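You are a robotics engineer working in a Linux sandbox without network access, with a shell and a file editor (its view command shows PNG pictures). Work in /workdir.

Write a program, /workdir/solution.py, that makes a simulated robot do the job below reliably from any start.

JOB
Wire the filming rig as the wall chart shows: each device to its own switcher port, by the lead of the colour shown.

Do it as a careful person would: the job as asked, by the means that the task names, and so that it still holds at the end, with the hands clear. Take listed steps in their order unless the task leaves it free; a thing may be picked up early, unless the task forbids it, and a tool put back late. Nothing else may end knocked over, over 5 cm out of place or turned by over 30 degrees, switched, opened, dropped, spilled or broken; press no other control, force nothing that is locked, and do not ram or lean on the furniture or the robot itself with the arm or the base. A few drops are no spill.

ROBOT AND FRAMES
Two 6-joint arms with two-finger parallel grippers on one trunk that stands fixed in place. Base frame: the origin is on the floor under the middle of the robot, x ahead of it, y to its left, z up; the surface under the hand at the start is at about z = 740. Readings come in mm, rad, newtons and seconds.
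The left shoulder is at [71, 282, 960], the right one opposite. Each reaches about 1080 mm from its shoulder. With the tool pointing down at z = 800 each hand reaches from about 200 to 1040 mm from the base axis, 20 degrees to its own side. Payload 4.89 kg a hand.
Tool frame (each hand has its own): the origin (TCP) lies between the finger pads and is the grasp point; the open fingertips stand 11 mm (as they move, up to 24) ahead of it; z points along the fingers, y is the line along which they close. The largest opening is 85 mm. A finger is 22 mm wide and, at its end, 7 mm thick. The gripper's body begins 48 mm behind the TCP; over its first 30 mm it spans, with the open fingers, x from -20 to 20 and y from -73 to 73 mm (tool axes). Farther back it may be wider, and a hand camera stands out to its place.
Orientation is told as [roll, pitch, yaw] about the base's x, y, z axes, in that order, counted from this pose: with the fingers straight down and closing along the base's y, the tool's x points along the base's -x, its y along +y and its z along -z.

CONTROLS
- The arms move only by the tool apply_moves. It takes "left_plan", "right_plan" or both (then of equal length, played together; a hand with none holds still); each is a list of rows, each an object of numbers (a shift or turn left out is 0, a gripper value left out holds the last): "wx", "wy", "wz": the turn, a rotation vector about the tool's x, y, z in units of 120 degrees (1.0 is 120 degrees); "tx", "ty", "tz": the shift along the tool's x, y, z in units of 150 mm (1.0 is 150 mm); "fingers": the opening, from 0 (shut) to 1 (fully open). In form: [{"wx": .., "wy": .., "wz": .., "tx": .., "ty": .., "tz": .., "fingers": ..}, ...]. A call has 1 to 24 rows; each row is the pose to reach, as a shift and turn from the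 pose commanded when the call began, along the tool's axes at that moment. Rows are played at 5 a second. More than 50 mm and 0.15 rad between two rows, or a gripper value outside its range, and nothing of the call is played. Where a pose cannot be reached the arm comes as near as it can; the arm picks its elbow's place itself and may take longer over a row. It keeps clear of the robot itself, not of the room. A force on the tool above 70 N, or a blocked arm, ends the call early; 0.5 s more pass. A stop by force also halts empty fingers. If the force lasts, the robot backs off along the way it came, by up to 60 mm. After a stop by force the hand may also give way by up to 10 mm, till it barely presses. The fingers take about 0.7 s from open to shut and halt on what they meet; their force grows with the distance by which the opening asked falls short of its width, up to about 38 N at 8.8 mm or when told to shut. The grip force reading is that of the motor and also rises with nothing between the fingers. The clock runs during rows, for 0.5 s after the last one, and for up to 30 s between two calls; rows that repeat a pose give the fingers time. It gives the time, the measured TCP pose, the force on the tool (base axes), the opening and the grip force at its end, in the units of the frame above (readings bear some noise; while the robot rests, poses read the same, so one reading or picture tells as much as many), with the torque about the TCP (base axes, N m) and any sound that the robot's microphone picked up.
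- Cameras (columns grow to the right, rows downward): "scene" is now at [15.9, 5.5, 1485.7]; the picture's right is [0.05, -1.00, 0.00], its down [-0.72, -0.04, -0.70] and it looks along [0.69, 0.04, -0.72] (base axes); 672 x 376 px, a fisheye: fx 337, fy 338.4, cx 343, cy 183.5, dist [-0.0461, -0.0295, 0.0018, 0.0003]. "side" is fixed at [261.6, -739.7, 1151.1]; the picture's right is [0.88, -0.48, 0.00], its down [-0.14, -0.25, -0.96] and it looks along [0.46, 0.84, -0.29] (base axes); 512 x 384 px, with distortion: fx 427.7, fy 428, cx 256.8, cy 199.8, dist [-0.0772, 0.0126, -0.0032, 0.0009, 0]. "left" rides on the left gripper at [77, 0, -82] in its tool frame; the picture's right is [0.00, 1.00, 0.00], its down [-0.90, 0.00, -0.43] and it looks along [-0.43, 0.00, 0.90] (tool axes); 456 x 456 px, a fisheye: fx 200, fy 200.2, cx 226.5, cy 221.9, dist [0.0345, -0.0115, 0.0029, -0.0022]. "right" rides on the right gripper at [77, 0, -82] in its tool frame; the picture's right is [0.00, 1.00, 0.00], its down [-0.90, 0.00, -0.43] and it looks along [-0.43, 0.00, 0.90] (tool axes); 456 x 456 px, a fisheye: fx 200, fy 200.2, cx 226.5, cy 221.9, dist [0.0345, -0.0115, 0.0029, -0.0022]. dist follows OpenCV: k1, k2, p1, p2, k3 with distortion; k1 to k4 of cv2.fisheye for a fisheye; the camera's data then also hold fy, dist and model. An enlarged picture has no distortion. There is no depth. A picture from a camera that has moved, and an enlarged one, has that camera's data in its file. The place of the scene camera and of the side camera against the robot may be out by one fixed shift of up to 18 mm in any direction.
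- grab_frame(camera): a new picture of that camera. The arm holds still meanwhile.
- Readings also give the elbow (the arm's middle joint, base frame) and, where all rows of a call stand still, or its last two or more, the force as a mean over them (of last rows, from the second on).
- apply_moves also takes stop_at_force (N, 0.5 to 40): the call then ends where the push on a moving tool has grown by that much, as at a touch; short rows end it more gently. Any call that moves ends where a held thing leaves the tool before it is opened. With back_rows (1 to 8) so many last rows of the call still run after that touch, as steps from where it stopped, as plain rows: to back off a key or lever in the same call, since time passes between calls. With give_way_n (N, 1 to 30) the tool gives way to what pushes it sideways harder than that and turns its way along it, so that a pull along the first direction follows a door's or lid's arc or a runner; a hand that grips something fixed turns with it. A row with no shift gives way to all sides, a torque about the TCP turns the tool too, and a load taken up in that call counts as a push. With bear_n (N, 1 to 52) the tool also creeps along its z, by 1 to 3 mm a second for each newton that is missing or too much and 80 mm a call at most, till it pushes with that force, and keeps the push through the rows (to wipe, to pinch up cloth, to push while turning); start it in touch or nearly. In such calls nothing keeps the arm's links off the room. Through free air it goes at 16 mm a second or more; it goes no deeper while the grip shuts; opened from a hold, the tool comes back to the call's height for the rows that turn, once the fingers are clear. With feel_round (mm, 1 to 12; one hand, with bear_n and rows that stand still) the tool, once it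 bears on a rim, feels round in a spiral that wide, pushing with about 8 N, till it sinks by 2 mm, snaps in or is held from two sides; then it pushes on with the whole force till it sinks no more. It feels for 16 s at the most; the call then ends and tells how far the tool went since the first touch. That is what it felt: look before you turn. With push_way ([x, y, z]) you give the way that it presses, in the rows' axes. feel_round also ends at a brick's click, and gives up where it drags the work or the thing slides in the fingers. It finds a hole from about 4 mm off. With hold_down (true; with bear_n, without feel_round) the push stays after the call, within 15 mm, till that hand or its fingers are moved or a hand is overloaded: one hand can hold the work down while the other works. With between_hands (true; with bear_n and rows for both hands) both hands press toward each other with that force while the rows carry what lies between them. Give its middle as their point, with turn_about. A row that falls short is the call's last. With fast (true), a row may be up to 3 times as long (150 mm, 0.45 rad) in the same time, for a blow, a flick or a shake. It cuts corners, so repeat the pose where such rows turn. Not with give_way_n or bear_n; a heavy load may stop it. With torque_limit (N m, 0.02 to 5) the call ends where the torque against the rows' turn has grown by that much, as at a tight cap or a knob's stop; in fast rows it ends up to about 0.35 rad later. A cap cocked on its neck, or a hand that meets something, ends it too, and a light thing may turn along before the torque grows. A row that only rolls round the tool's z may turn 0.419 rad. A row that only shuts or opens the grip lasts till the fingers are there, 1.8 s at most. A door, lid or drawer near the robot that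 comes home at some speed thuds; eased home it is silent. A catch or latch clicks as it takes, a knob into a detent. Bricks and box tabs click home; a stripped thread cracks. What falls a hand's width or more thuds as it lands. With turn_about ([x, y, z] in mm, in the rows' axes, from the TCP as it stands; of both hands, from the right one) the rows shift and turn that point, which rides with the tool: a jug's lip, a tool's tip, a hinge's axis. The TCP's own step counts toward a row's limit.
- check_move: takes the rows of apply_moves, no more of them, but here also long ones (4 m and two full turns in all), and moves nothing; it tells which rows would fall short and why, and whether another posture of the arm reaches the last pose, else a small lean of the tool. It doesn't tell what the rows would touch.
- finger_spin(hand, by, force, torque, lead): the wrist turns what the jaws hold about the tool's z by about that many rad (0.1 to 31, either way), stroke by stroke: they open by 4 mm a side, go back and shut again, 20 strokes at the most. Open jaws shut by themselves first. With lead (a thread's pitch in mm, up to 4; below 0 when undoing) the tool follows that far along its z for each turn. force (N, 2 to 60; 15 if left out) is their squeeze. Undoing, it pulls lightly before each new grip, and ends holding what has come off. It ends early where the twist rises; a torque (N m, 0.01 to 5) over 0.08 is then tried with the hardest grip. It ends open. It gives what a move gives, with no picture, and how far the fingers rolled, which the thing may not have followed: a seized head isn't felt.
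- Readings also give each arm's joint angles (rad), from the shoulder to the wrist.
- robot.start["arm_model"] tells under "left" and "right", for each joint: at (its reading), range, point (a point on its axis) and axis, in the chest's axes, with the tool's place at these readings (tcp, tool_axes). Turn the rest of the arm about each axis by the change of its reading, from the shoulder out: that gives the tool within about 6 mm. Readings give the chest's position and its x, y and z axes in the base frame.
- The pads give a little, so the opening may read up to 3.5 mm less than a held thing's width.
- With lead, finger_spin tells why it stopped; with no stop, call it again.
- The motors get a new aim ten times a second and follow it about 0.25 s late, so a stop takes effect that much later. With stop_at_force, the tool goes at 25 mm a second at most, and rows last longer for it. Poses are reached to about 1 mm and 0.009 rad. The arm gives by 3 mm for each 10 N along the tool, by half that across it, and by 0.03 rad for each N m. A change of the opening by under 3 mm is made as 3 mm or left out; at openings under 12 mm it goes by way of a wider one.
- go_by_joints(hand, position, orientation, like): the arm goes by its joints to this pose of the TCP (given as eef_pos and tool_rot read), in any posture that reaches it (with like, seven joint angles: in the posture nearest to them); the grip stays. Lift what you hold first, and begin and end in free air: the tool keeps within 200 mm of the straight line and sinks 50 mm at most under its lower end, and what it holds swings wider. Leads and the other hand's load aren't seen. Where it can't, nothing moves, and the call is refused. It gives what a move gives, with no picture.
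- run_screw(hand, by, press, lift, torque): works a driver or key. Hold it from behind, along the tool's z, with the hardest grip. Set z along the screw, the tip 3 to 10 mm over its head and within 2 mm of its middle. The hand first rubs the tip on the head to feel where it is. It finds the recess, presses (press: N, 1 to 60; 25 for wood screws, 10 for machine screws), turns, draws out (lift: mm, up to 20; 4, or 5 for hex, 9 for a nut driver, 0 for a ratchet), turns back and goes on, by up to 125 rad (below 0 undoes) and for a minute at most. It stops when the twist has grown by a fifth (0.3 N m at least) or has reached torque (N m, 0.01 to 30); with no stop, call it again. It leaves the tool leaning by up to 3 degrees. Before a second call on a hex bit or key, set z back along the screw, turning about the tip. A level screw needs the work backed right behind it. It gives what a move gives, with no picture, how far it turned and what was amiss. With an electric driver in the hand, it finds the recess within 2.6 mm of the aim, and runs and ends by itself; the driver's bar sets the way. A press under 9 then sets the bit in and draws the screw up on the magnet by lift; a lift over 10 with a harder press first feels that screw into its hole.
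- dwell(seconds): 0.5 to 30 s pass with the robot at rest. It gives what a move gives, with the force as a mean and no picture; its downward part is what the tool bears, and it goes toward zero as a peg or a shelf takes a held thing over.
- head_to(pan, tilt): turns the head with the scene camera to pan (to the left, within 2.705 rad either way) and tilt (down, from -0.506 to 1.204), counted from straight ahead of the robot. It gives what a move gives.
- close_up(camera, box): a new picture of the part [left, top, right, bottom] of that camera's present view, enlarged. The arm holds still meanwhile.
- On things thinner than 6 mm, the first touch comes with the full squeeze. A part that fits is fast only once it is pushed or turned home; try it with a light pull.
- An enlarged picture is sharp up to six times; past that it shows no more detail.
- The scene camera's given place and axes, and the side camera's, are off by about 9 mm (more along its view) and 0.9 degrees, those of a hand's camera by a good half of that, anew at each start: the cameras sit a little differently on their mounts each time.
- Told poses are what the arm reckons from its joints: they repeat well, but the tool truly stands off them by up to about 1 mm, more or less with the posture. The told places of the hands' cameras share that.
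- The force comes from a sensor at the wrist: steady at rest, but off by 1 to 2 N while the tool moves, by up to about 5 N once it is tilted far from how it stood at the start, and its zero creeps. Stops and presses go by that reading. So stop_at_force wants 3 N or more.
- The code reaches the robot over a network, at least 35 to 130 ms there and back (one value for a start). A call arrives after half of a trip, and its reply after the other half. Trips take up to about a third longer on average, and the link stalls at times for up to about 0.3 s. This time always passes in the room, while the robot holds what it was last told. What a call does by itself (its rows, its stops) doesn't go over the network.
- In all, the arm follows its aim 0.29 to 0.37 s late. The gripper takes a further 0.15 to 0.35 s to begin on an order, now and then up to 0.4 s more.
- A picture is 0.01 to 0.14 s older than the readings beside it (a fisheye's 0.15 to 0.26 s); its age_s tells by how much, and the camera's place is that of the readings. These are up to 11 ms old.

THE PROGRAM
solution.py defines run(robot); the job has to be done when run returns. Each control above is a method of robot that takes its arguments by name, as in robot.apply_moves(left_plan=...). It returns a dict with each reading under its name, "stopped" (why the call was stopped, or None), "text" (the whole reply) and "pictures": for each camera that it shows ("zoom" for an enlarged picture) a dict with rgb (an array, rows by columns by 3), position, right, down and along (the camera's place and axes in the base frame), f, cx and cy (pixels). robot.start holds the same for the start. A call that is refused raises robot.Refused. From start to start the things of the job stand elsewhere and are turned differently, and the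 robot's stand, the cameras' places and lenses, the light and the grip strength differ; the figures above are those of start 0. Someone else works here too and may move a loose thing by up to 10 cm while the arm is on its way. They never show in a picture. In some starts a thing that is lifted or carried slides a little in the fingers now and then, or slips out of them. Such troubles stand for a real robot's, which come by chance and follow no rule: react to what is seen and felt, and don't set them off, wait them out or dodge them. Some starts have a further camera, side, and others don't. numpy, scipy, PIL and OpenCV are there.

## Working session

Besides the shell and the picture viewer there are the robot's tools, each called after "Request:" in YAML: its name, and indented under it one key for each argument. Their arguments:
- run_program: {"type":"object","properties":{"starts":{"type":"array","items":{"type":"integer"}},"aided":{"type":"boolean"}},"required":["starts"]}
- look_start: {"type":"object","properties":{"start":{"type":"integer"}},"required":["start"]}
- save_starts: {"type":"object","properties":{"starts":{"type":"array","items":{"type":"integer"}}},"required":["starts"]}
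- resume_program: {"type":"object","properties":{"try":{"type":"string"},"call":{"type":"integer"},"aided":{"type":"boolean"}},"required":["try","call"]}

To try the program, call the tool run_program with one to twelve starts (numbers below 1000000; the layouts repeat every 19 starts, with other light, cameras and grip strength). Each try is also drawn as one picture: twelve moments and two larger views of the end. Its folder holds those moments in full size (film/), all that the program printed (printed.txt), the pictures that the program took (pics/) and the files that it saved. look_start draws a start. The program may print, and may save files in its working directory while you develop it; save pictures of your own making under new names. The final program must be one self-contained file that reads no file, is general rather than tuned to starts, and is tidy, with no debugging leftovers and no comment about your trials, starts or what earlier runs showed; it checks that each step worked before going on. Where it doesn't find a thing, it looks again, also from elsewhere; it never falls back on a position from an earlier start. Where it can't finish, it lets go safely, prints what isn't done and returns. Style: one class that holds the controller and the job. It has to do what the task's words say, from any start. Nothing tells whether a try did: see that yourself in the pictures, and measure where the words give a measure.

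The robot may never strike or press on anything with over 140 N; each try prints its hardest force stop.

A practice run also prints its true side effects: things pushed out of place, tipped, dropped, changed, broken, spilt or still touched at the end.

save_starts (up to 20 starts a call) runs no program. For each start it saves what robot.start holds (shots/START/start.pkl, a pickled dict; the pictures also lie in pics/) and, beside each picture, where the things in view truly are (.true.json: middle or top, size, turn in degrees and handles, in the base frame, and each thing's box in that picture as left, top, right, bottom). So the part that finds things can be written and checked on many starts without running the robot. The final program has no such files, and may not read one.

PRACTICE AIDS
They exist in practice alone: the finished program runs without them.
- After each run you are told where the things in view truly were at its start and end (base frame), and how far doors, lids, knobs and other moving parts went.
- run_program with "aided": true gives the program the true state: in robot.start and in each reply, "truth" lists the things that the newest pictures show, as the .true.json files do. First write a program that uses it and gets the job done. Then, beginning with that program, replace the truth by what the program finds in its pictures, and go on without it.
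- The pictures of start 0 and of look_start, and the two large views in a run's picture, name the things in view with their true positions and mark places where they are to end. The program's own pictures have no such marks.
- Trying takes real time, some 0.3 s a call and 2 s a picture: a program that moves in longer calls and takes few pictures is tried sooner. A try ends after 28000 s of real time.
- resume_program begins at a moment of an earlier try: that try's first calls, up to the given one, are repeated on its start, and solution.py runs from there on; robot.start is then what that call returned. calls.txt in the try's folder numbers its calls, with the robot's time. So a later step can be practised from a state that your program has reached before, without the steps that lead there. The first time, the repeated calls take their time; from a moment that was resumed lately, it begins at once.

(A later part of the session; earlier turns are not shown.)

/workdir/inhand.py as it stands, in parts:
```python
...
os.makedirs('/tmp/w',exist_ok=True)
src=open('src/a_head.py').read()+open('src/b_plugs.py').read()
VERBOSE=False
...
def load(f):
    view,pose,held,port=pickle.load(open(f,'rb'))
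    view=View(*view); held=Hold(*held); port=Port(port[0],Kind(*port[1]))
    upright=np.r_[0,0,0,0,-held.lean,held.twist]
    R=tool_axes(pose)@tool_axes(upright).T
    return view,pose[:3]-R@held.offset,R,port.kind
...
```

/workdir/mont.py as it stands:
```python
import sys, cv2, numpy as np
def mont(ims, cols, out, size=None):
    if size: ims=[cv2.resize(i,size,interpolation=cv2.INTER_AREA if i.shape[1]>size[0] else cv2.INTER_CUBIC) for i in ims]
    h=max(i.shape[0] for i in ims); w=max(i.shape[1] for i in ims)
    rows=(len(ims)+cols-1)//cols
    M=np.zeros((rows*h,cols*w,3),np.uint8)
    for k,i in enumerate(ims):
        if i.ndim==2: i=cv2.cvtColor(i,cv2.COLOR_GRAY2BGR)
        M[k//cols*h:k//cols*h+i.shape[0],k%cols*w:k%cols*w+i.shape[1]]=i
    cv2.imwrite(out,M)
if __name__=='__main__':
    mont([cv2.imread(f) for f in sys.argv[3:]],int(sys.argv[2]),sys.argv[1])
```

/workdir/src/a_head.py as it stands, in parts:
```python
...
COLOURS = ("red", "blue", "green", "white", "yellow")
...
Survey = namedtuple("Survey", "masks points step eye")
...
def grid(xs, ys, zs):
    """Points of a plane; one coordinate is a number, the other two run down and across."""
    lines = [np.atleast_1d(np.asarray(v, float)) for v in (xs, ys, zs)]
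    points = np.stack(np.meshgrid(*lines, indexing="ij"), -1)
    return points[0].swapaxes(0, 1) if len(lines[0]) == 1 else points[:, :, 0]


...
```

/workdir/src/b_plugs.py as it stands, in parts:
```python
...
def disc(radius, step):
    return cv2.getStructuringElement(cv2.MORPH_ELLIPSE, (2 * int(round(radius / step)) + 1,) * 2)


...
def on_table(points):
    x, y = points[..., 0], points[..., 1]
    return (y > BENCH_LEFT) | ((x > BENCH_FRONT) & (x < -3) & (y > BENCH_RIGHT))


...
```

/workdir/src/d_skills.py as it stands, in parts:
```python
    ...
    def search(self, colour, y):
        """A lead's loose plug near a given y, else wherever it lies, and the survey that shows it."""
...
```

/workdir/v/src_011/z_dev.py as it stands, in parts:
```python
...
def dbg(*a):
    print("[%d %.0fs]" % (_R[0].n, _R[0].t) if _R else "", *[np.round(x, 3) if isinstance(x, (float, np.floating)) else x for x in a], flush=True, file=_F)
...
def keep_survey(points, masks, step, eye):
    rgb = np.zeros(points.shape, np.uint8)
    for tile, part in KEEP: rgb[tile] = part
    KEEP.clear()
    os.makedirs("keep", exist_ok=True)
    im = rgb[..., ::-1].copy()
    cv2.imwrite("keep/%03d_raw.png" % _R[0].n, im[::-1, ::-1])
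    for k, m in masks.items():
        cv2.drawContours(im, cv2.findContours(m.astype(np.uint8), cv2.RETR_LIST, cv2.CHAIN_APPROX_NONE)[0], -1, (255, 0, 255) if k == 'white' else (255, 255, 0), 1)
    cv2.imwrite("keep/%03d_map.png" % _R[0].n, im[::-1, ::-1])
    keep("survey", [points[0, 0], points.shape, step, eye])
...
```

View /workdir/v/f1.png

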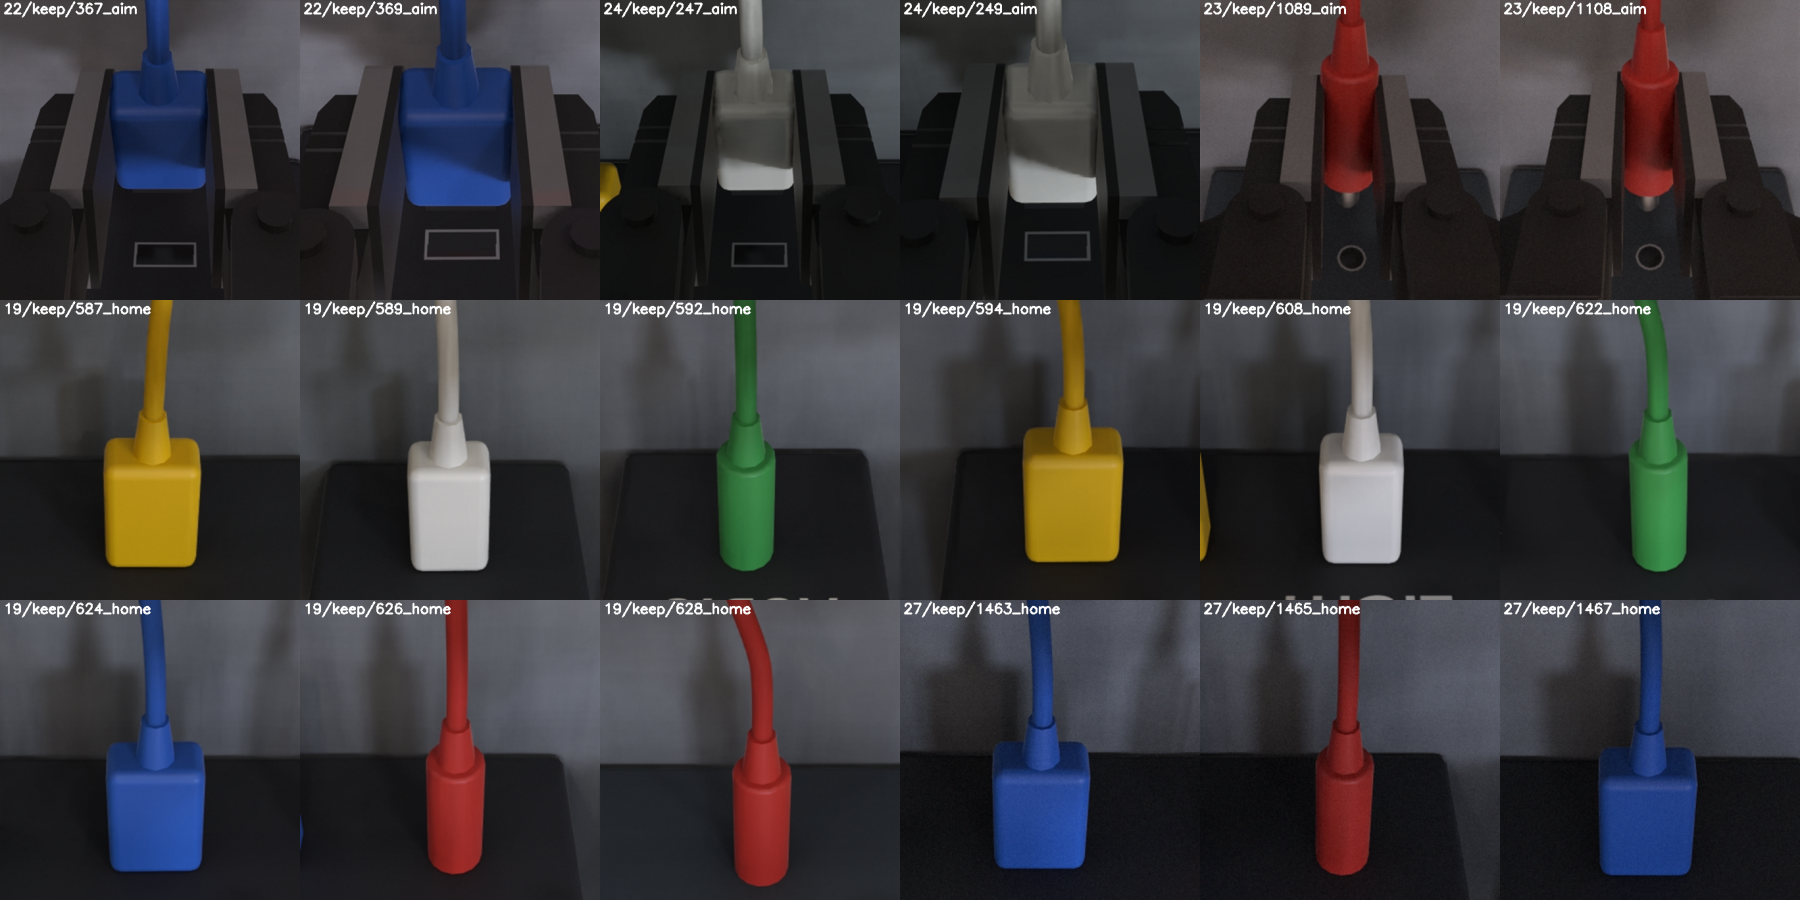

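```bash
cd /workdir && sed -n '/^\[58[0-9] /,/^\[63[0-9] /p' runs/012_start19/dbg.txt | cut -c1-150 | head -24; echo; awk '/WIRE red/{c++} c==1' runs/012_start23/dbg.txt | grep -E "take|gauge|grip" | sed -n 5,16p | cut -c1-150; echo; grep -vE "gauge|  aim|  at |eased" runs/012_start21/dbg.txt | cut -c1-230 | head -34
```

```text
[580 791s]   push [8.11  0.155 0.042] [-9.996  0.76   0.6  ] [-0.002 -0.248  0.003] False
[581 793s]   > apply_moves  snap
[581 793s]   push [12.482  0.13  -0.377] [-10.101  -0.139   1.2  ] [-0.002 -0.257  0.003] True
[582 794s]   eased [12.483  0.294 -0.377] [-3.902 -0.377 -1.7  ]
[587 805s]   gauge -0.8 -1.0 7.559
[589 807s]   gauge -0.4 -1.5 10.584
[592 817s]   gauge -0.2 -1.5 3.699
[594 819s]   gauge -6.4 16.0 4.589
[597 825s]   at [2.409 3.957 0.208] [-3.427 12.121  1.6  ]
[598 826s]   push [2.491 4.074 0.373] [-11.391   1.468   3.   ] [ 0.007 -0.204 -0.001] False
[599 828s]   push [2.794 4.426 0.615] [-26.379   3.658   4.8  ] [ 0.007 -0.194 -0.009] False
[600 829s]   push [3.993 4.366 0.443] [-35.173   4.611   5.   ] [-0.002 -0.199 -0.003] False
[601 830s]   push [ 9.494  4.424 -0.098] [-34.075   4.305   2.7  ] [-0.003 -0.209 -0.001] False
[602 832s]   push [12.093  4.312 -0.228] [-38.873   4.533   3.   ] [-0.002 -0.204 -0.004] False
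[603 833s]   push [12.153  4.394 -0.168] [-55.96    6.836   4.9  ] [ 0.002 -0.197 -0.004] False
[604 835s]   eased [11.829  4.258 -0.83 ] [-3.923 -3.877 -2.8  ]
[608 840s]   gauge -5.4 16.5 5.444
[611 844s]   at [ 3.677  2.999 -0.023] [-2.452  8.015  0.1  ]
[612 846s]   push [3.918 3.02  0.058] [-11.686   2.37    1.8  ] [-0.    -0.201  0.003] False
[613 847s]   push [3.998 3.132 0.124] [-23.373   4.54    4.4  ] [ 0.002 -0.195 -0.002] False
[614 848s]   push [4.921 3.492 0.158] [-34.564   6.108   6.3  ] [ 0.002 -0.201 -0.008] False
[615 850s]   push [ 9.522  3.501 -0.312] [-35.977   3.916   4.   ] [-0.003 -0.206 -0.001] False
[616 851s]   push [12.581  3.24  -0.395] [-42.274   4.454   2.2  ] [-0.    -0.209 -0.002] False
[617 852s]   push [12.66   3.222 -0.33 ] [-53.656   7.522   4.3  ] [-0.    -0.203 -0.005] False

[549 800s]   take red left [-248.393  401.13     6.   ] 123.338 1.0 5 False short 0.302 [-0.399  0.202  0.2  ]
[550 801s]   grip 11.6 [-1.173 -0.    22.8  ] [-1.     0.    22.498] 0.0 [-0.899  0.204  1.7  ]
[562 823s]   take red left [-247.297  397.612    6.   ] 123.025 1.0 5 False short -0.198 [-0.4    0.002  0.3  ]
[563 824s]   grip 12.0 [-1.35 -0.   22.3 ] [-1.     0.    22.498] 0.0 [-0.599  0.203  0.2  ]
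[575 847s]   take red left [-246.838  394.942    6.   ] 122.292 1.0 5 False short -0.298 [0.103 0.6   0.7  ]
[576 848s]   grip 12.0 [-1.055 -0.    22.1  ] [-1.     0.    22.498] 0.0 [0.002 0.5   0.5  ]
[588 871s]   take red left [-247.222  393.778    6.   ] 121.017 1.0 5 False short 0.202 [0.401 0.198 0.2  ]
[589 872s]   grip 11.6 [-0.685  0.    22.7  ] [-1.     0.    22.498] 0.0 [-0.199  0.301 -0.1  ]
[601 891s]   take red left [-245.031  391.88     6.   ] 119.675 1.0 5 True short 1.994 [-2.896  0.912  7.3  ]
[603 893s]   grip 12.0 [-6.217 -0.    19.806] [-6.003  0.    20.164] -0.006 [-1.303 -0.594  1.   ]
[606 900s]   gauge 1.4 -1.0 4.107
[608 902s]   gauge -0.2 0.0 3.875

[40 29s] calib left 8 [-1.072  4.736 -6.872  0.008  0.    -0.007] [  3.073 180.021  32.623]
[40 29s] calib right 8 [-2.973  6.975  7.762  0.001  0.001 -0.002] [   5.915 -269.072   31.744]
[40 29s] RIG [854.851  77.572 740.   ] -0.001
[50 37s] bench {'yellow': (2, [[-241.0, 134.0], [-159.0, -371.0]]), 'white': (2, [[-133.0, 168.0], [-80.0, -361.0]]), 'green': (2, [[-140.0, 274.0], [-259.0, -163.0]]), 'blue': (1, [[-49.0, 244.0], [-116.0, -206.0]]), 'red': (2, [
[54 46s]   draw [ 0.515  0.026 -0.353 -0.003  0.    -0.003] [ 0.7  0.7 -0.4]
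[60 55s]   take blue left [-62.689 247.05    6.   ] 83.285 1.0 5 True short 2.612 [-0.1 -0.7  5.1]
[62 57s]   grip 20.1 [-6.509  0.    19.888] [-5.966  0.    19.992] 0.612 [ 0.201 -1.    -0.5  ]
[82 84s] bench {'yellow': (2, [[-242.0, 134.0], [-160.0, -370.0]]), 'white': (1, [[-133.0, 169.0], [-80.0, -361.0]]), 'green': (2, [[-141.0, 274.0], [-260.0, -163.0]]), 'red': (2, [[-220.0, 297.0], [-159.0, -227.0]])}
[86 93s]   take white left [-131.552  167.175    6.   ] 95.311 1 4 False short -0.821 [ 0.8   -0.099 -0.3  ]
[87 94s]   grip 16.8 [-1.326  0.    21.6  ] [-1.     0.    22.421] 0.0 [0.6 0.  0. ]
[107 122s] bench {'yellow': (2, [[-242.0, 134.0], [-159.0, -372.0]]), 'green': (2, [[-141.0, 274.0], [-260.0, -164.0]]), 'red': (2, [[-220.0, 297.0], [-158.0, -228.0]])}
[111 131s]   take red left [-216.948  298.393    6.   ] 95.73 1.0 5 True short 2.494 [-1.6   -0.401  5.3  ]
[113 134s]   grip 11.7 [-5.816  0.    20.406] [-6.003  0.    20.164] 0.494 [ 0.6 -0.2 -0.3]
[133 162s] bench {'yellow': (2, [[-257.0, 219.0], [-271.0, 179.0]]), 'green': (1, [[-139.0, 274.0], [-259.0, -164.0]])}
[137 171s]   take green left [-136.775  275.608    6.   ] 80.017 1.0 5 True short 2.694 [-0.399 -0.8    4.   ]
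[139 174s]   grip 12.0 [-6.275  0.    20.606] [-6.003  0.    20.164] 0.694 [ 0.601 -1.    -1.3  ]
[159 201s] bench {'yellow': (2, [[-257.0, 218.0], [-271.0, 178.0]])}
[159 201s] WIRE yellow
[181 236s]   take yellow right [-267.904  177.14     6.   ] -48.816 1 4 False short -0.323 [-0.1  0.3  0.2]
[182 238s]   grip 20.7 [-1.087  0.    21.9  ] [-1.     0.    22.323] 0.0 [-0.2  0.6  0.1]
[193 260s]   take yellow left [-208.464  168.767    6.   ] -29.045 1.0 5 True short 2.412 [0.1 0.6 5.1]
[195 262s]   grip 20.1 [-5.604  0.    20.488] [-5.966  0.    19.992] 0.412 [-0.3 -0.1 -0.3]
[205 282s]   take yellow right [-203.462   60.083    6.   ] -25.842 1.0 5 True short 2.912 [-2.7    0.498  6.6  ]
[207 284s]   grip 20.1 [-5.716 -0.    19.788] [-5.966  0.    19.992] 0.912 [-1.1    0.299 -0.3  ]
[216 298s]   push [ 2.55   0.124 -0.197] [-9.8   -0.506  1.8  ] [ 0.002 -0.279  0.003] False
[217 299s]   push [ 7.176  0.472 -0.441] [-12.2    -0.408   1.8  ] [-0.009 -0.286 -0.002] False
[218 300s]   > apply_moves  snap
[218 300s]   push [ 8.75   0.313 -0.197] [-22.099  -1.214   4.2  ] [ 0.002 -0.279  0.001] True
[245 321s] SETBACK no loose yellow plug is to be seen
[268 334s] SETBACK no loose yellow plug is to be seen
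[291 348s] SETBACK no loose yellow plug is to be seen
[314 361s] SETBACK no loose yellow plug is to be seen
[337 375s] SETBACK no loose yellow plug is to be seen
[360 388s] SETBACK no loose yellow plug is to be seen
```

View /workdir/runs/012_start21/film.png

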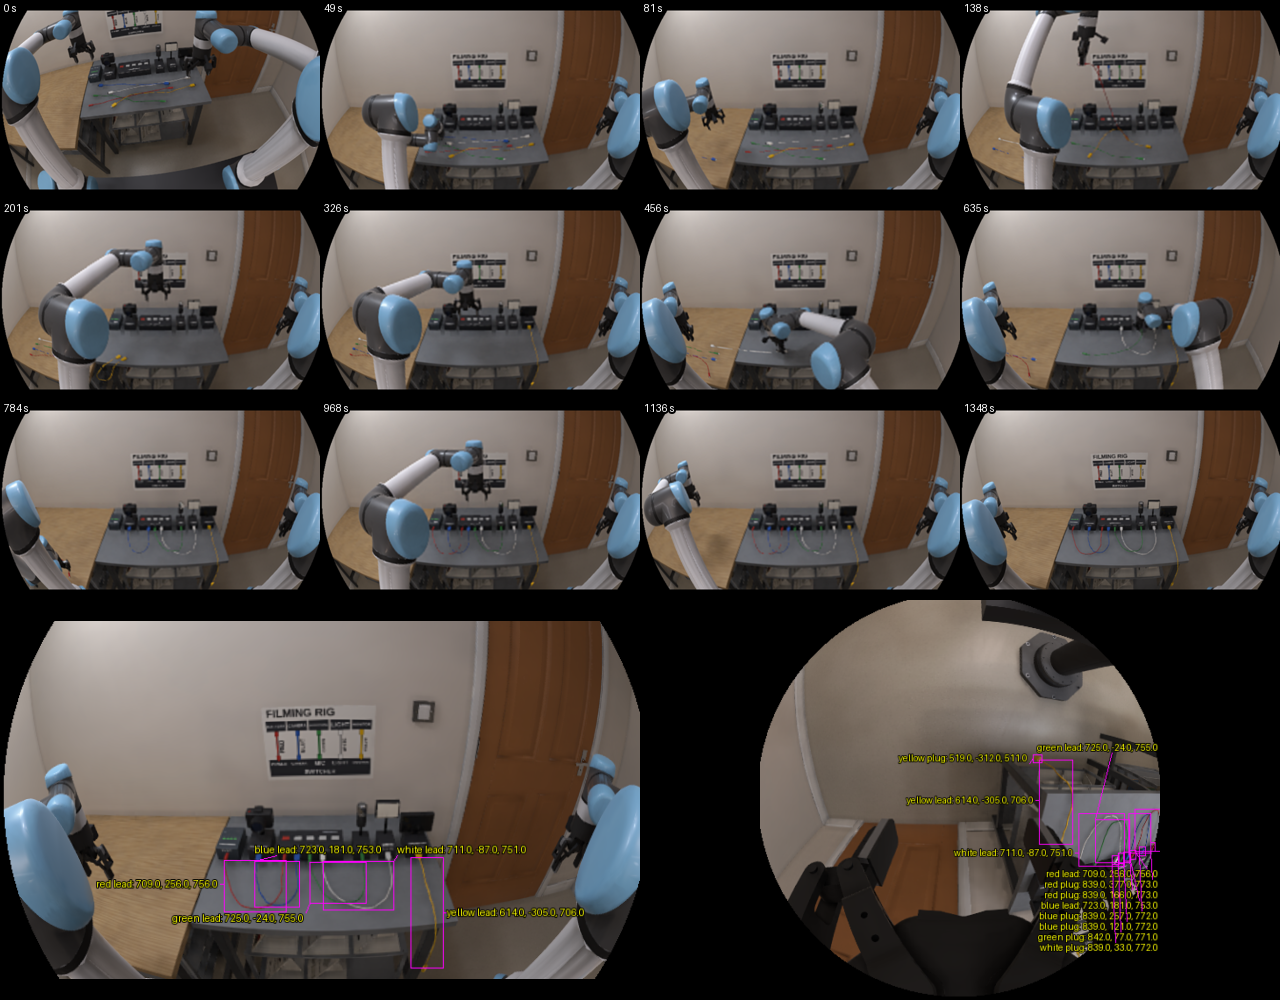

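```bash
cd /workdir && cat > benchlog.py <<'EOF'
import sys,re,ast
for d in sys.argv[1:]:
    out=[]
    for l in open(d+'/dbg.txt'):
        if 'WIRE' in l: break
        if ' bench ' in l:
            b=ast.literal_eval(l[l.index('{'):]); out.append(re.match(r'\[(\d+)',l).group(1)+':'+''.join(k[0]+str(v[0])+('' if len(v[1])==2 else '?') for k,v in b.items()))
        elif 'take' in l: out.append('>'+l.split('take ')[1][0].upper()+('' if 'True' in l else '~'))
        elif 'SETBACK' in l: out.append('!'+l.split('SETBACK ')[1][4:22])
        elif '> apply' in l and 'stopped' in l: out.append('STOP')
    print(d[5:],' '.join(out))
EOF
python benchlog.py runs/011_* runs/012_*; ls runs/012_start24/keep | grep map | sed -n 14,26p | tr '\n' ' '; grep -n -A6 "slid" runs/012_start24/dbg.txt | head -8 | cut -c1-140
```

```text
011_start1 50:y2w2g1b1r1 >R 80:y1w2g1b1 >B 110:y1w1g1 >G 140:y1w1 >W 178:y1
011_start13 50:y1w1g1b1r2 >B 80:y1w1g1r2 >G 110:y1w1r2 >W 140:y1r2 >Y~ 169:r1 >R 199:
011_start7 50:y2w1g1b2r2 >G 80:y1w1b2r2 >W~ 117:y1b1r1 >R 147:y1b1 >B 177:y1
011_start9 50:y2w1g1b2?r1 >R~ 79:y1w1g1b1 >B 109:y1w1g1 >G 139:y1w1 >W 169:y1
012_start19 50:y2w2g1b2r1 >R 76:y1w2g1b2 >G 102:y1w2b2 >Y 128:w1b1 >B 154:w1
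012_start21 50:y2w2g2b1r2 >B 82:y2w1g2r2 >W~ 107:y2g2r2 >R 133:y2g1 >G 159:y2
012_start22 50:y1w1g1b1r1 >R 76:y1w1g1b1 >B 102:y1w1g1 >G 128:y1w1 >W 154:y1
012_start23 50:y1w1g1b1r2 >B 82:y1w1g1r2 >G~ 107:y1w1r2 >W 133:y1r2 >Y 159:r1 >R 185:
012_start24 50:y1w1g1b2r1 >R 76:y1w1g1b1 >B 102:y1w1g1 >G 128:y1w1 >W 154:y1
012_start25 50:y2w1g1b1r1 >R 76:y2w1g1b1 >B 102:y2w1g1 >G 128:y1w1 >W 162:y1
012_start27 50:y1w1g1b1r2 >B 76:y1w1g1r2 >G 102:y1w1r2 >W 128:y1r2 >Y 154:r1 >R 180:
012_start29 50:y1w1g1b2r1 >R 76:y1w1g1b2 >G 102:y1w1b2 >W~ 127:y1b1 >B 153:y1
012_start30 50:y1?w1g1b1r3 >B 76:y1?w1g1r2 >G 102:y1?w1r2 >W~ !fingers landed on  125:y1?w1?r2 >R~ !fingers landed on  140:y1?w1r2 >W~ !fingers landed on  155:y1?w1?r2 >R~ STOP 180:y1?w1 >W 206:y1?
012_start31 50:y1w1g1b1r1 >R 76:y1w1g1b1 >B 102:y1w1g1 >G 128:y1w1 >W STOP !ug slipped out of  145:y1w1 >W 171:y1
012_start33 50:y1w2g1b1r2 >B 76:y1w1g1r1 >R 102:y1w1g1 >G 128:y1w1 >W 154:y1
012_start34 50:y1w2g1b1r1 >R 76:y1w2g1b1 >B~ 101:y1w1g1 >G 127:y1w1 >W 153:y1
1059_map.png 1068_map.png 1073_map.png 1082_map.png 1091_map.png 128_map.png 130_map.png 154_map.png 160_map.png 162_map.png 186_map.png 189_map.png 212_map.png 59:[249 360s] SETBACK a plug has slid in the fingers
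60-[263 377s] SETBACK the white plug is not where it was seen
61-[270 382s] SETBACK the white plug is not where it was seen
62-[277 387s] SETBACK the white plug is not where it was seen
63-[284 392s] SETBACK the white plug is not where it was seen
64-[291 397s] SETBACK the white plug is not where it was seen
65-[298 403s] SETBACK the white plug is not where it was seen
--
```

```bash
cd /workdir && ls runs/012_start24/keep | grep -E "^2[56].*map" | tr '\n' ' '; ls runs/012_start30/keep | grep -E "^(0|1|20).*map" | tr '\n' ' '; python - <<'EOF'
import cv2,mont,glob
def g(s,n,k='map'): return cv2.imread('runs/012_start%d/keep/%03d_%s.png'%(s,n,k))
ims=[g(21,50,'raw'),g(21,107,'raw'),g(21,133,'raw'),g(30,50),g(30,102),g(30,180)]
mont.mont(ims,2,'v/f2.png')
fs=sorted(glob.glob('runs/012_start24/keep/2[56]?_map.png'))[:2]+sorted(glob.glob('runs/012_start24/keep/7[0-1]?_map.png'))[:1]
mont.mont([cv2.imread(f) for f in fs],3,'v/f3.png'); print(fs)
EOF
```

```text
261_map.png 263_map.png 268_map.png 050_map.png 052_map.png 076_map.png 078_map.png 102_map.png 104_map.png 110_map.png 112_map.png 125_map.png 127_map.png 140_map.png 142_map.png 155_map.png 157_map.png 180_map.png 182_map.png 206_map.png ['runs/012_start24/keep/261_map.png', 'runs/012_start24/keep/263_map.png', 'runs/012_start24/keep/706_map.png']
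```

View /workdir/v/f2.png

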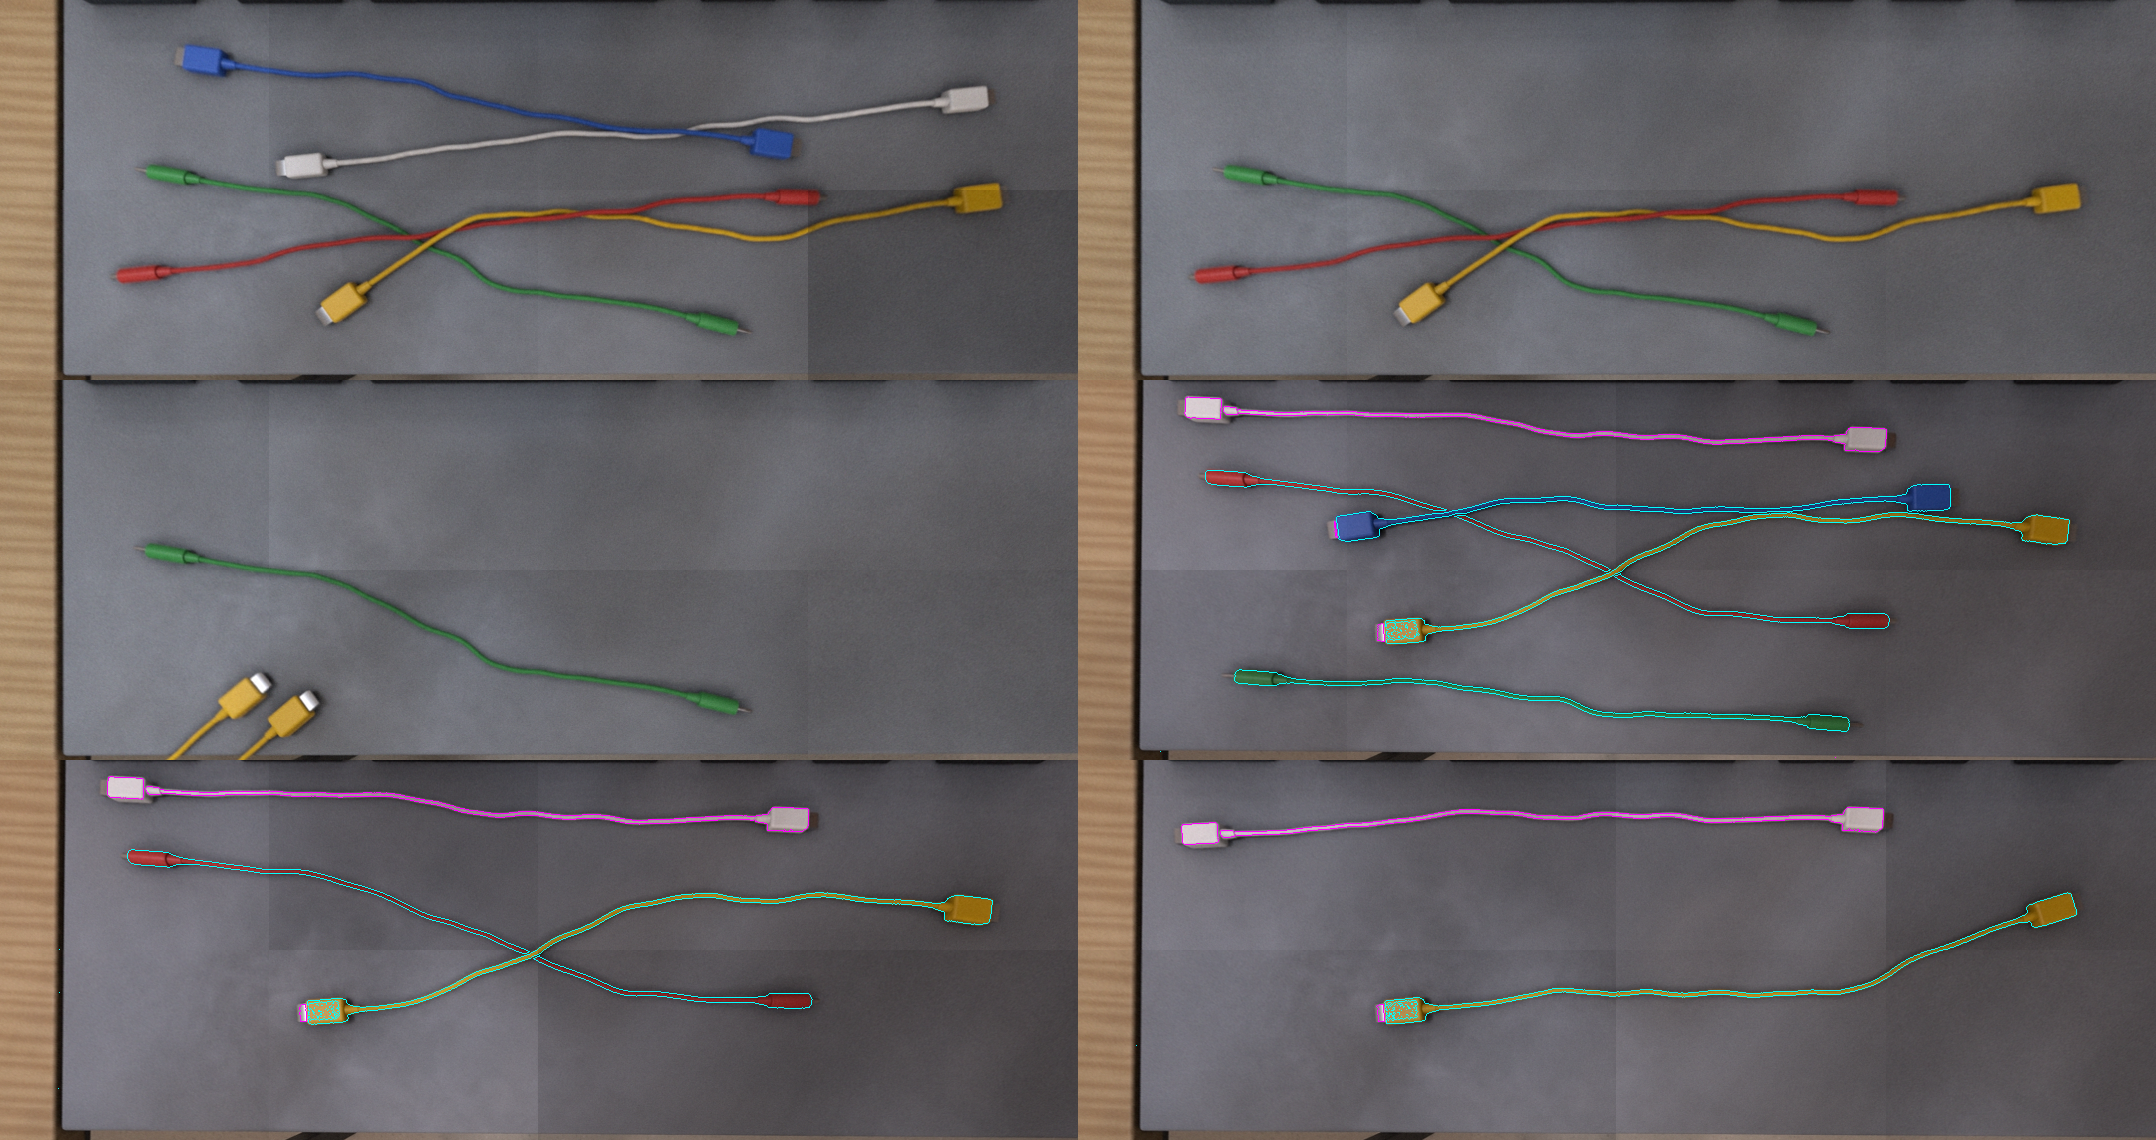

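View /workdir/v/f3.png

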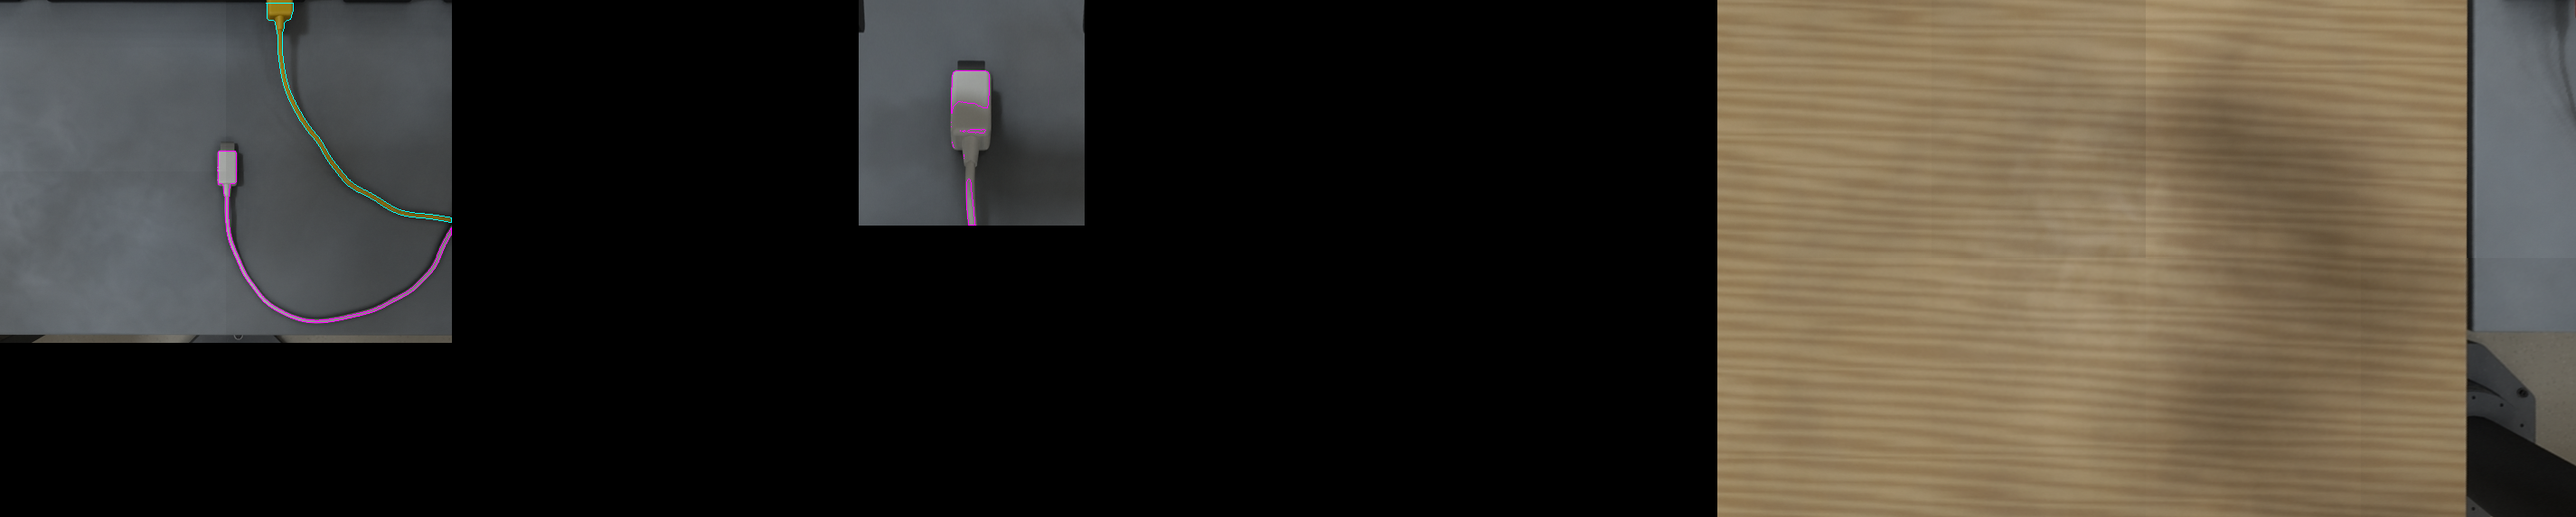

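```bash
cd /workdir && sed -n 10,24p runs/012_start30/dbg.txt | grep -v bench | cut -c1-330; python - <<'EOF'
import cv2,mont,replay,numpy as np
np.set_printoptions(precision=2,suppress=True,linewidth=200)
def g(s,n,k='map'): return cv2.imread('runs/012_start%d/keep/%03d_%s.png'%(s,n,k))
mont.mont([g(30,n) for n in (104,110,112,127,142,157,182)],7,'v/f3.png')
L=replay.load('runs/012_start30/log.pkl')
for i in range(160,173):
    n,k,r=L[i]
    print(i,n,len(k.get('left_plan',[])),r.get('time_s'),r.get('left_eef_pos'),r.get('left_tool_rot'),r.get('left_force'),r.get('left_gripper_width'),r.get('left_joint angles'))
print(L[169][2]['text'][-900:])
EOF
grep -B3 -A1 slipped runs/012_start31/dbg.txt | cut -c1-260; grep -B2 "landed" runs/012_start27/dbg.txt | cut -c1-200
```

```text
[106 122s]   draw [ 0.47  -0.652  1.947  0.001  0.     0.   ] [ 0.698 -0.802  2.9  ]
[114 133s]   take white left [-65.476 309.808   6.   ] 90.785 -5 4 False short 6.379 [-2.497  0.908 14.1  ]
[114 133s] SETBACK the fingers landed on something beside the white plug
[129 148s]   take red left [-80.319 291.722   6.   ] 85.168 7 4 False short 4.502 [-1.104 -1.397  9.2  ]
[129 148s] SETBACK the fingers landed on something beside the red plug
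[144 162s]   take white left [-62.321 310.323   6.   ] 91.04 -5 2 False short 4.779 [-2.604 -1.392 11.2  ]
[144 162s] SETBACK the fingers landed on something beside the white plug
[159 177s]   take red left [-79.992 291.853   6.   ] 85.303 7 4 False short -0.298 [-0.402 -0.799  0.2  ]
[160 179s]   grip 11.9 [-7.138 -0.    22.1  ] [-7.     0.    22.498] 0.0 [-0.402 -0.699  0.2  ]
[169 199s]   > apply_moves stopped in row 1 (left hand): the force on the tool passed its limit at 70 N (the readings are from after the  
160 apply_moves 1 178.7 [723.2, 211.0, 768.1] [0.005, -0.003, 1.497] [-0.4, -0.7, 0.2] 11.9 [0.112, 0.752, 0.0, 1.545, 2.292, 1.574, 1.611]
161 apply_moves 20 183.2 [612.8, 32.4, 1312.9] [-0.006, 0.002, 1.574] [0.1, -0.3, -0.5] 11.6 [0.412, 0.744, 0.0, 0.024, 0.773, 1.571, 1.986]
162 grab_frame 0 None None None None None None
163 grab_frame 0 None None None None None None
164 apply_moves 21 188.2 [424.5, 378.8, 1316.7] [0.002, 0.007, 1.575] [-0.1, -0.2, -1.0] 10.9 [-0.265, -0.244, 0.0, 1.319, 1.07, 1.566, 1.309]
165 apply_moves 14 191.7 [422.7, 645.8, 1078.5] [0.002, -0.004, 1.574] [-0.3, -0.2, -0.4] 10.9 [-0.874, -0.194, 0.0, 1.911, 1.717, 1.574, 0.7]
166 apply_moves 13 194.9 [424.0, 898.1, 787.2] [0.002, -0.004, 1.574] [-0.5, -0.4, 0.0] 10.9 [-1.143, 0.555, 0.0, 1.857, 2.414, 1.574, 0.429]
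167 apply_moves 1 195.8 [421.8, 898.2, 778.1] [-0.007, 0.005, 1.574] [-0.6, 0.1, -0.2] 10.9 [-1.152, 0.569, 0.0, 1.862, 2.429, 1.562, 0.422]
168 apply_moves 2 196.9 [422.0, 898.9, 771.6] [0.002, -0.003, 1.566] [-1.0, 1.0, 5.3] 10.5 [-1.147, 0.583, 0.0, 1.866, 2.452, 1.574, 0.419]
169 apply_moves 1 198.6 [422.1, 899.8, 772.4] [0.002, -0.003, 1.566] [0.1, -0.2, 0.1] 12.9 [-1.148, 0.583, 0.0, 1.862, 2.449, 1.574, 0.417]
170 apply_moves 2 199.7 [422.1, 899.3, 817.8] [0.002, -0.005, 1.566] [-0.7, 0.0, -0.2] 11.9 [-1.147, 0.501, 0.0, 1.843, 2.346, 1.574, 0.417]
171 apply_moves 15 203.5 [552.7, 378.8, 964.4] [0.002, 0.0, 0.752] [-0.7, 0.2, 0.0] 84.7 [-0.19, 0.063, 0.0, 1.977, 2.039, 1.573, 0.562]
172 apply_moves 15 207.2 [676.0, -103.8, 1080.4] [-0.002, -0.002, 0.005] [-0.9, 0.6, 0.4] 84.7 [0.538, 0.822, 0.0, 0.56, 1.386, 1.571, 0.543]
04, 0.04, 0.01]
left_gripper_width: 12.9
left_grasp_force: 0.1
left_joint angles: [-1.148, 0.583, 0.0, 1.862, 2.449, 1.574, 0.417]
left_elbow: [161.8, 630.0, 1315.0]
right_eef_pos: [449.6, -599.7, 1030.1]
right_tool_rot: [0.004, 0.002, -0.002]
right_force: [0.0, 0.5, 0.0]
right_mean force: [0.45, 0.31, -0.71]
right_wrist_torque: [-0.08, 0.0, 0.0]
right_gripper_width: 85.3
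right_grasp_force: 0.0
right_joint angles: [-0.75, -0.164, 0.0, 2.011, 1.843, 1.569, -0.749]
right_elbow: [14.1, -368.0, 1379.0]
left joints allow a turn about the tool's z of: [3.491, -2.618]
chest position: [-0.0, -0.2, 960.1]
chest axes: [[1.0, 0.0, 0.0], [0.0, 1.0, 0.0001], [0.0, -0.0001, 1.0]]
head pan, tilt: [0.0, 0.552]
stops so far: 1, the hardest at 70 N
stopped in row 1 (left hand): the force on the tool passed its limit at 70 N (the readings are from after the stop); the commanded pose is now the measured one
[132 162s]   take white left [-128.318  196.326    6.   ] 89.123 1.0 5 True short 2.585 [-1.2    0.399  6.4  ]
[134 164s]   grip 16.9 [-5.927  0.    20.115] [-5.987  0.    20.089] 0.585 [-0.2 -0.8  0.5]
[135 165s]   > apply_moves stopped in row 5 (left hand): the held thing left the tool; the commanded pose is now the measured one thud
[136 166s] SETBACK a plug slipped out of the fingers
[145 171s] bench {'yellow': (1, [[-210.0, 184.0], [-200.0, -341.0]]), 'white': (1, [[-129.0, 203.0], [-134.0, -325.0]])}
[180 245s] WIRE yellow
[189 259s]   take yellow left [-153.878  459.793    6.   ] -93.947 1.0 5 True short 5.912 [ 0.398 -0.303 12.   ]
[189 259s] SETBACK the fingers landed on something beside the yellow plug
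```

View /workdir/v/f3.png

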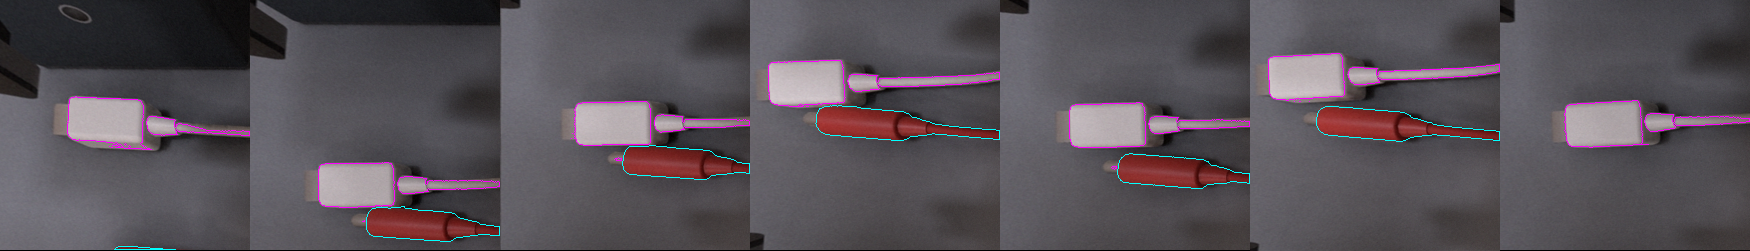

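```bash
cd /workdir && cat > maps.py <<'EOF'
import glob,pickle,cv2,numpy as np
exec(open('src/a_head.py').read()+open('src/b_plugs.py').read())
def dbg(*a): pass
def load(f):
    p0,shape,step,eye=pickle.load(open(f.replace('_raw.png','_survey.pkl'),'rb'))
    rgb=np.ascontiguousarray(cv2.imread(f)[::-1,::-1,::-1])
    pts=grid(p0[0]+step*np.arange(shape[0]),p0[1]+step*np.arange(shape[1]),p0[2])
    return rgb,pts,step,eye
def survey(f,fn=None):
    rgb,points,step,eye=load(f)
    masks={c:np.zeros(points.shape[:2],bool) for c in COLOURS}
    rows, columns = (np.array_split(np.arange(n), int(np.ceil(n * step / 230))) for n in points.shape[:2])
    for tile in (np.ix_(r, c) for r in rows for c in columns):
        for c,m in (fn or lead_masks)(rgb[tile],step).items(): masks[c][tile]=m&on_table(points[tile])
    return Survey(masks,points,step,eye),rgb
def draw(sv,rgb):
    im=rgb[...,::-1].copy()
    for k,m in sv.masks.items():
        cv2.drawContours(im,cv2.findContours(m.astype(np.uint8),cv2.RETR_LIST,cv2.CHAIN_APPROX_NONE)[0],-1,(255,0,255) if k=='white' else (255,255,0),1)
    return im[::-1,::-1].copy()
EOF
python - <<'EOF'
from maps import *
import mont,re
ims=[]
for s in (24,25,27,29,31,34):
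    n=int(re.search(r'\[(\d+) \d+s\] SETBACK the white plug is not',open('runs/012_start%d/dbg.txt'%s).read()).group(1))
    rgb,pts,step,eye=load('runs/012_start%d/keep/%03d_raw.png'%(s,n))
    f=cv2.GaussianBlur(rgb.astype(np.float32),(0,0),1.5)+3
    w=np.log(f[...,0]/f[...,2]); w-=np.median(w)
    low=f.min(2); op=cv2.morphologyEx(low,cv2.MORPH_OPEN,disc(13,step))
    ims+= [rgb[...,::-1],np.clip(128+w*700,0,255).astype(np.uint8),np.clip((low/op-1)*300,0,255).astype(np.uint8)]
ims=[i[::-1,::-1].copy() for i in ims]
mont.mont(ims[0::3]+ims[1::3]+ims[2::3],6,'v/f3.png')
EOF
```

```text
(no output)
```

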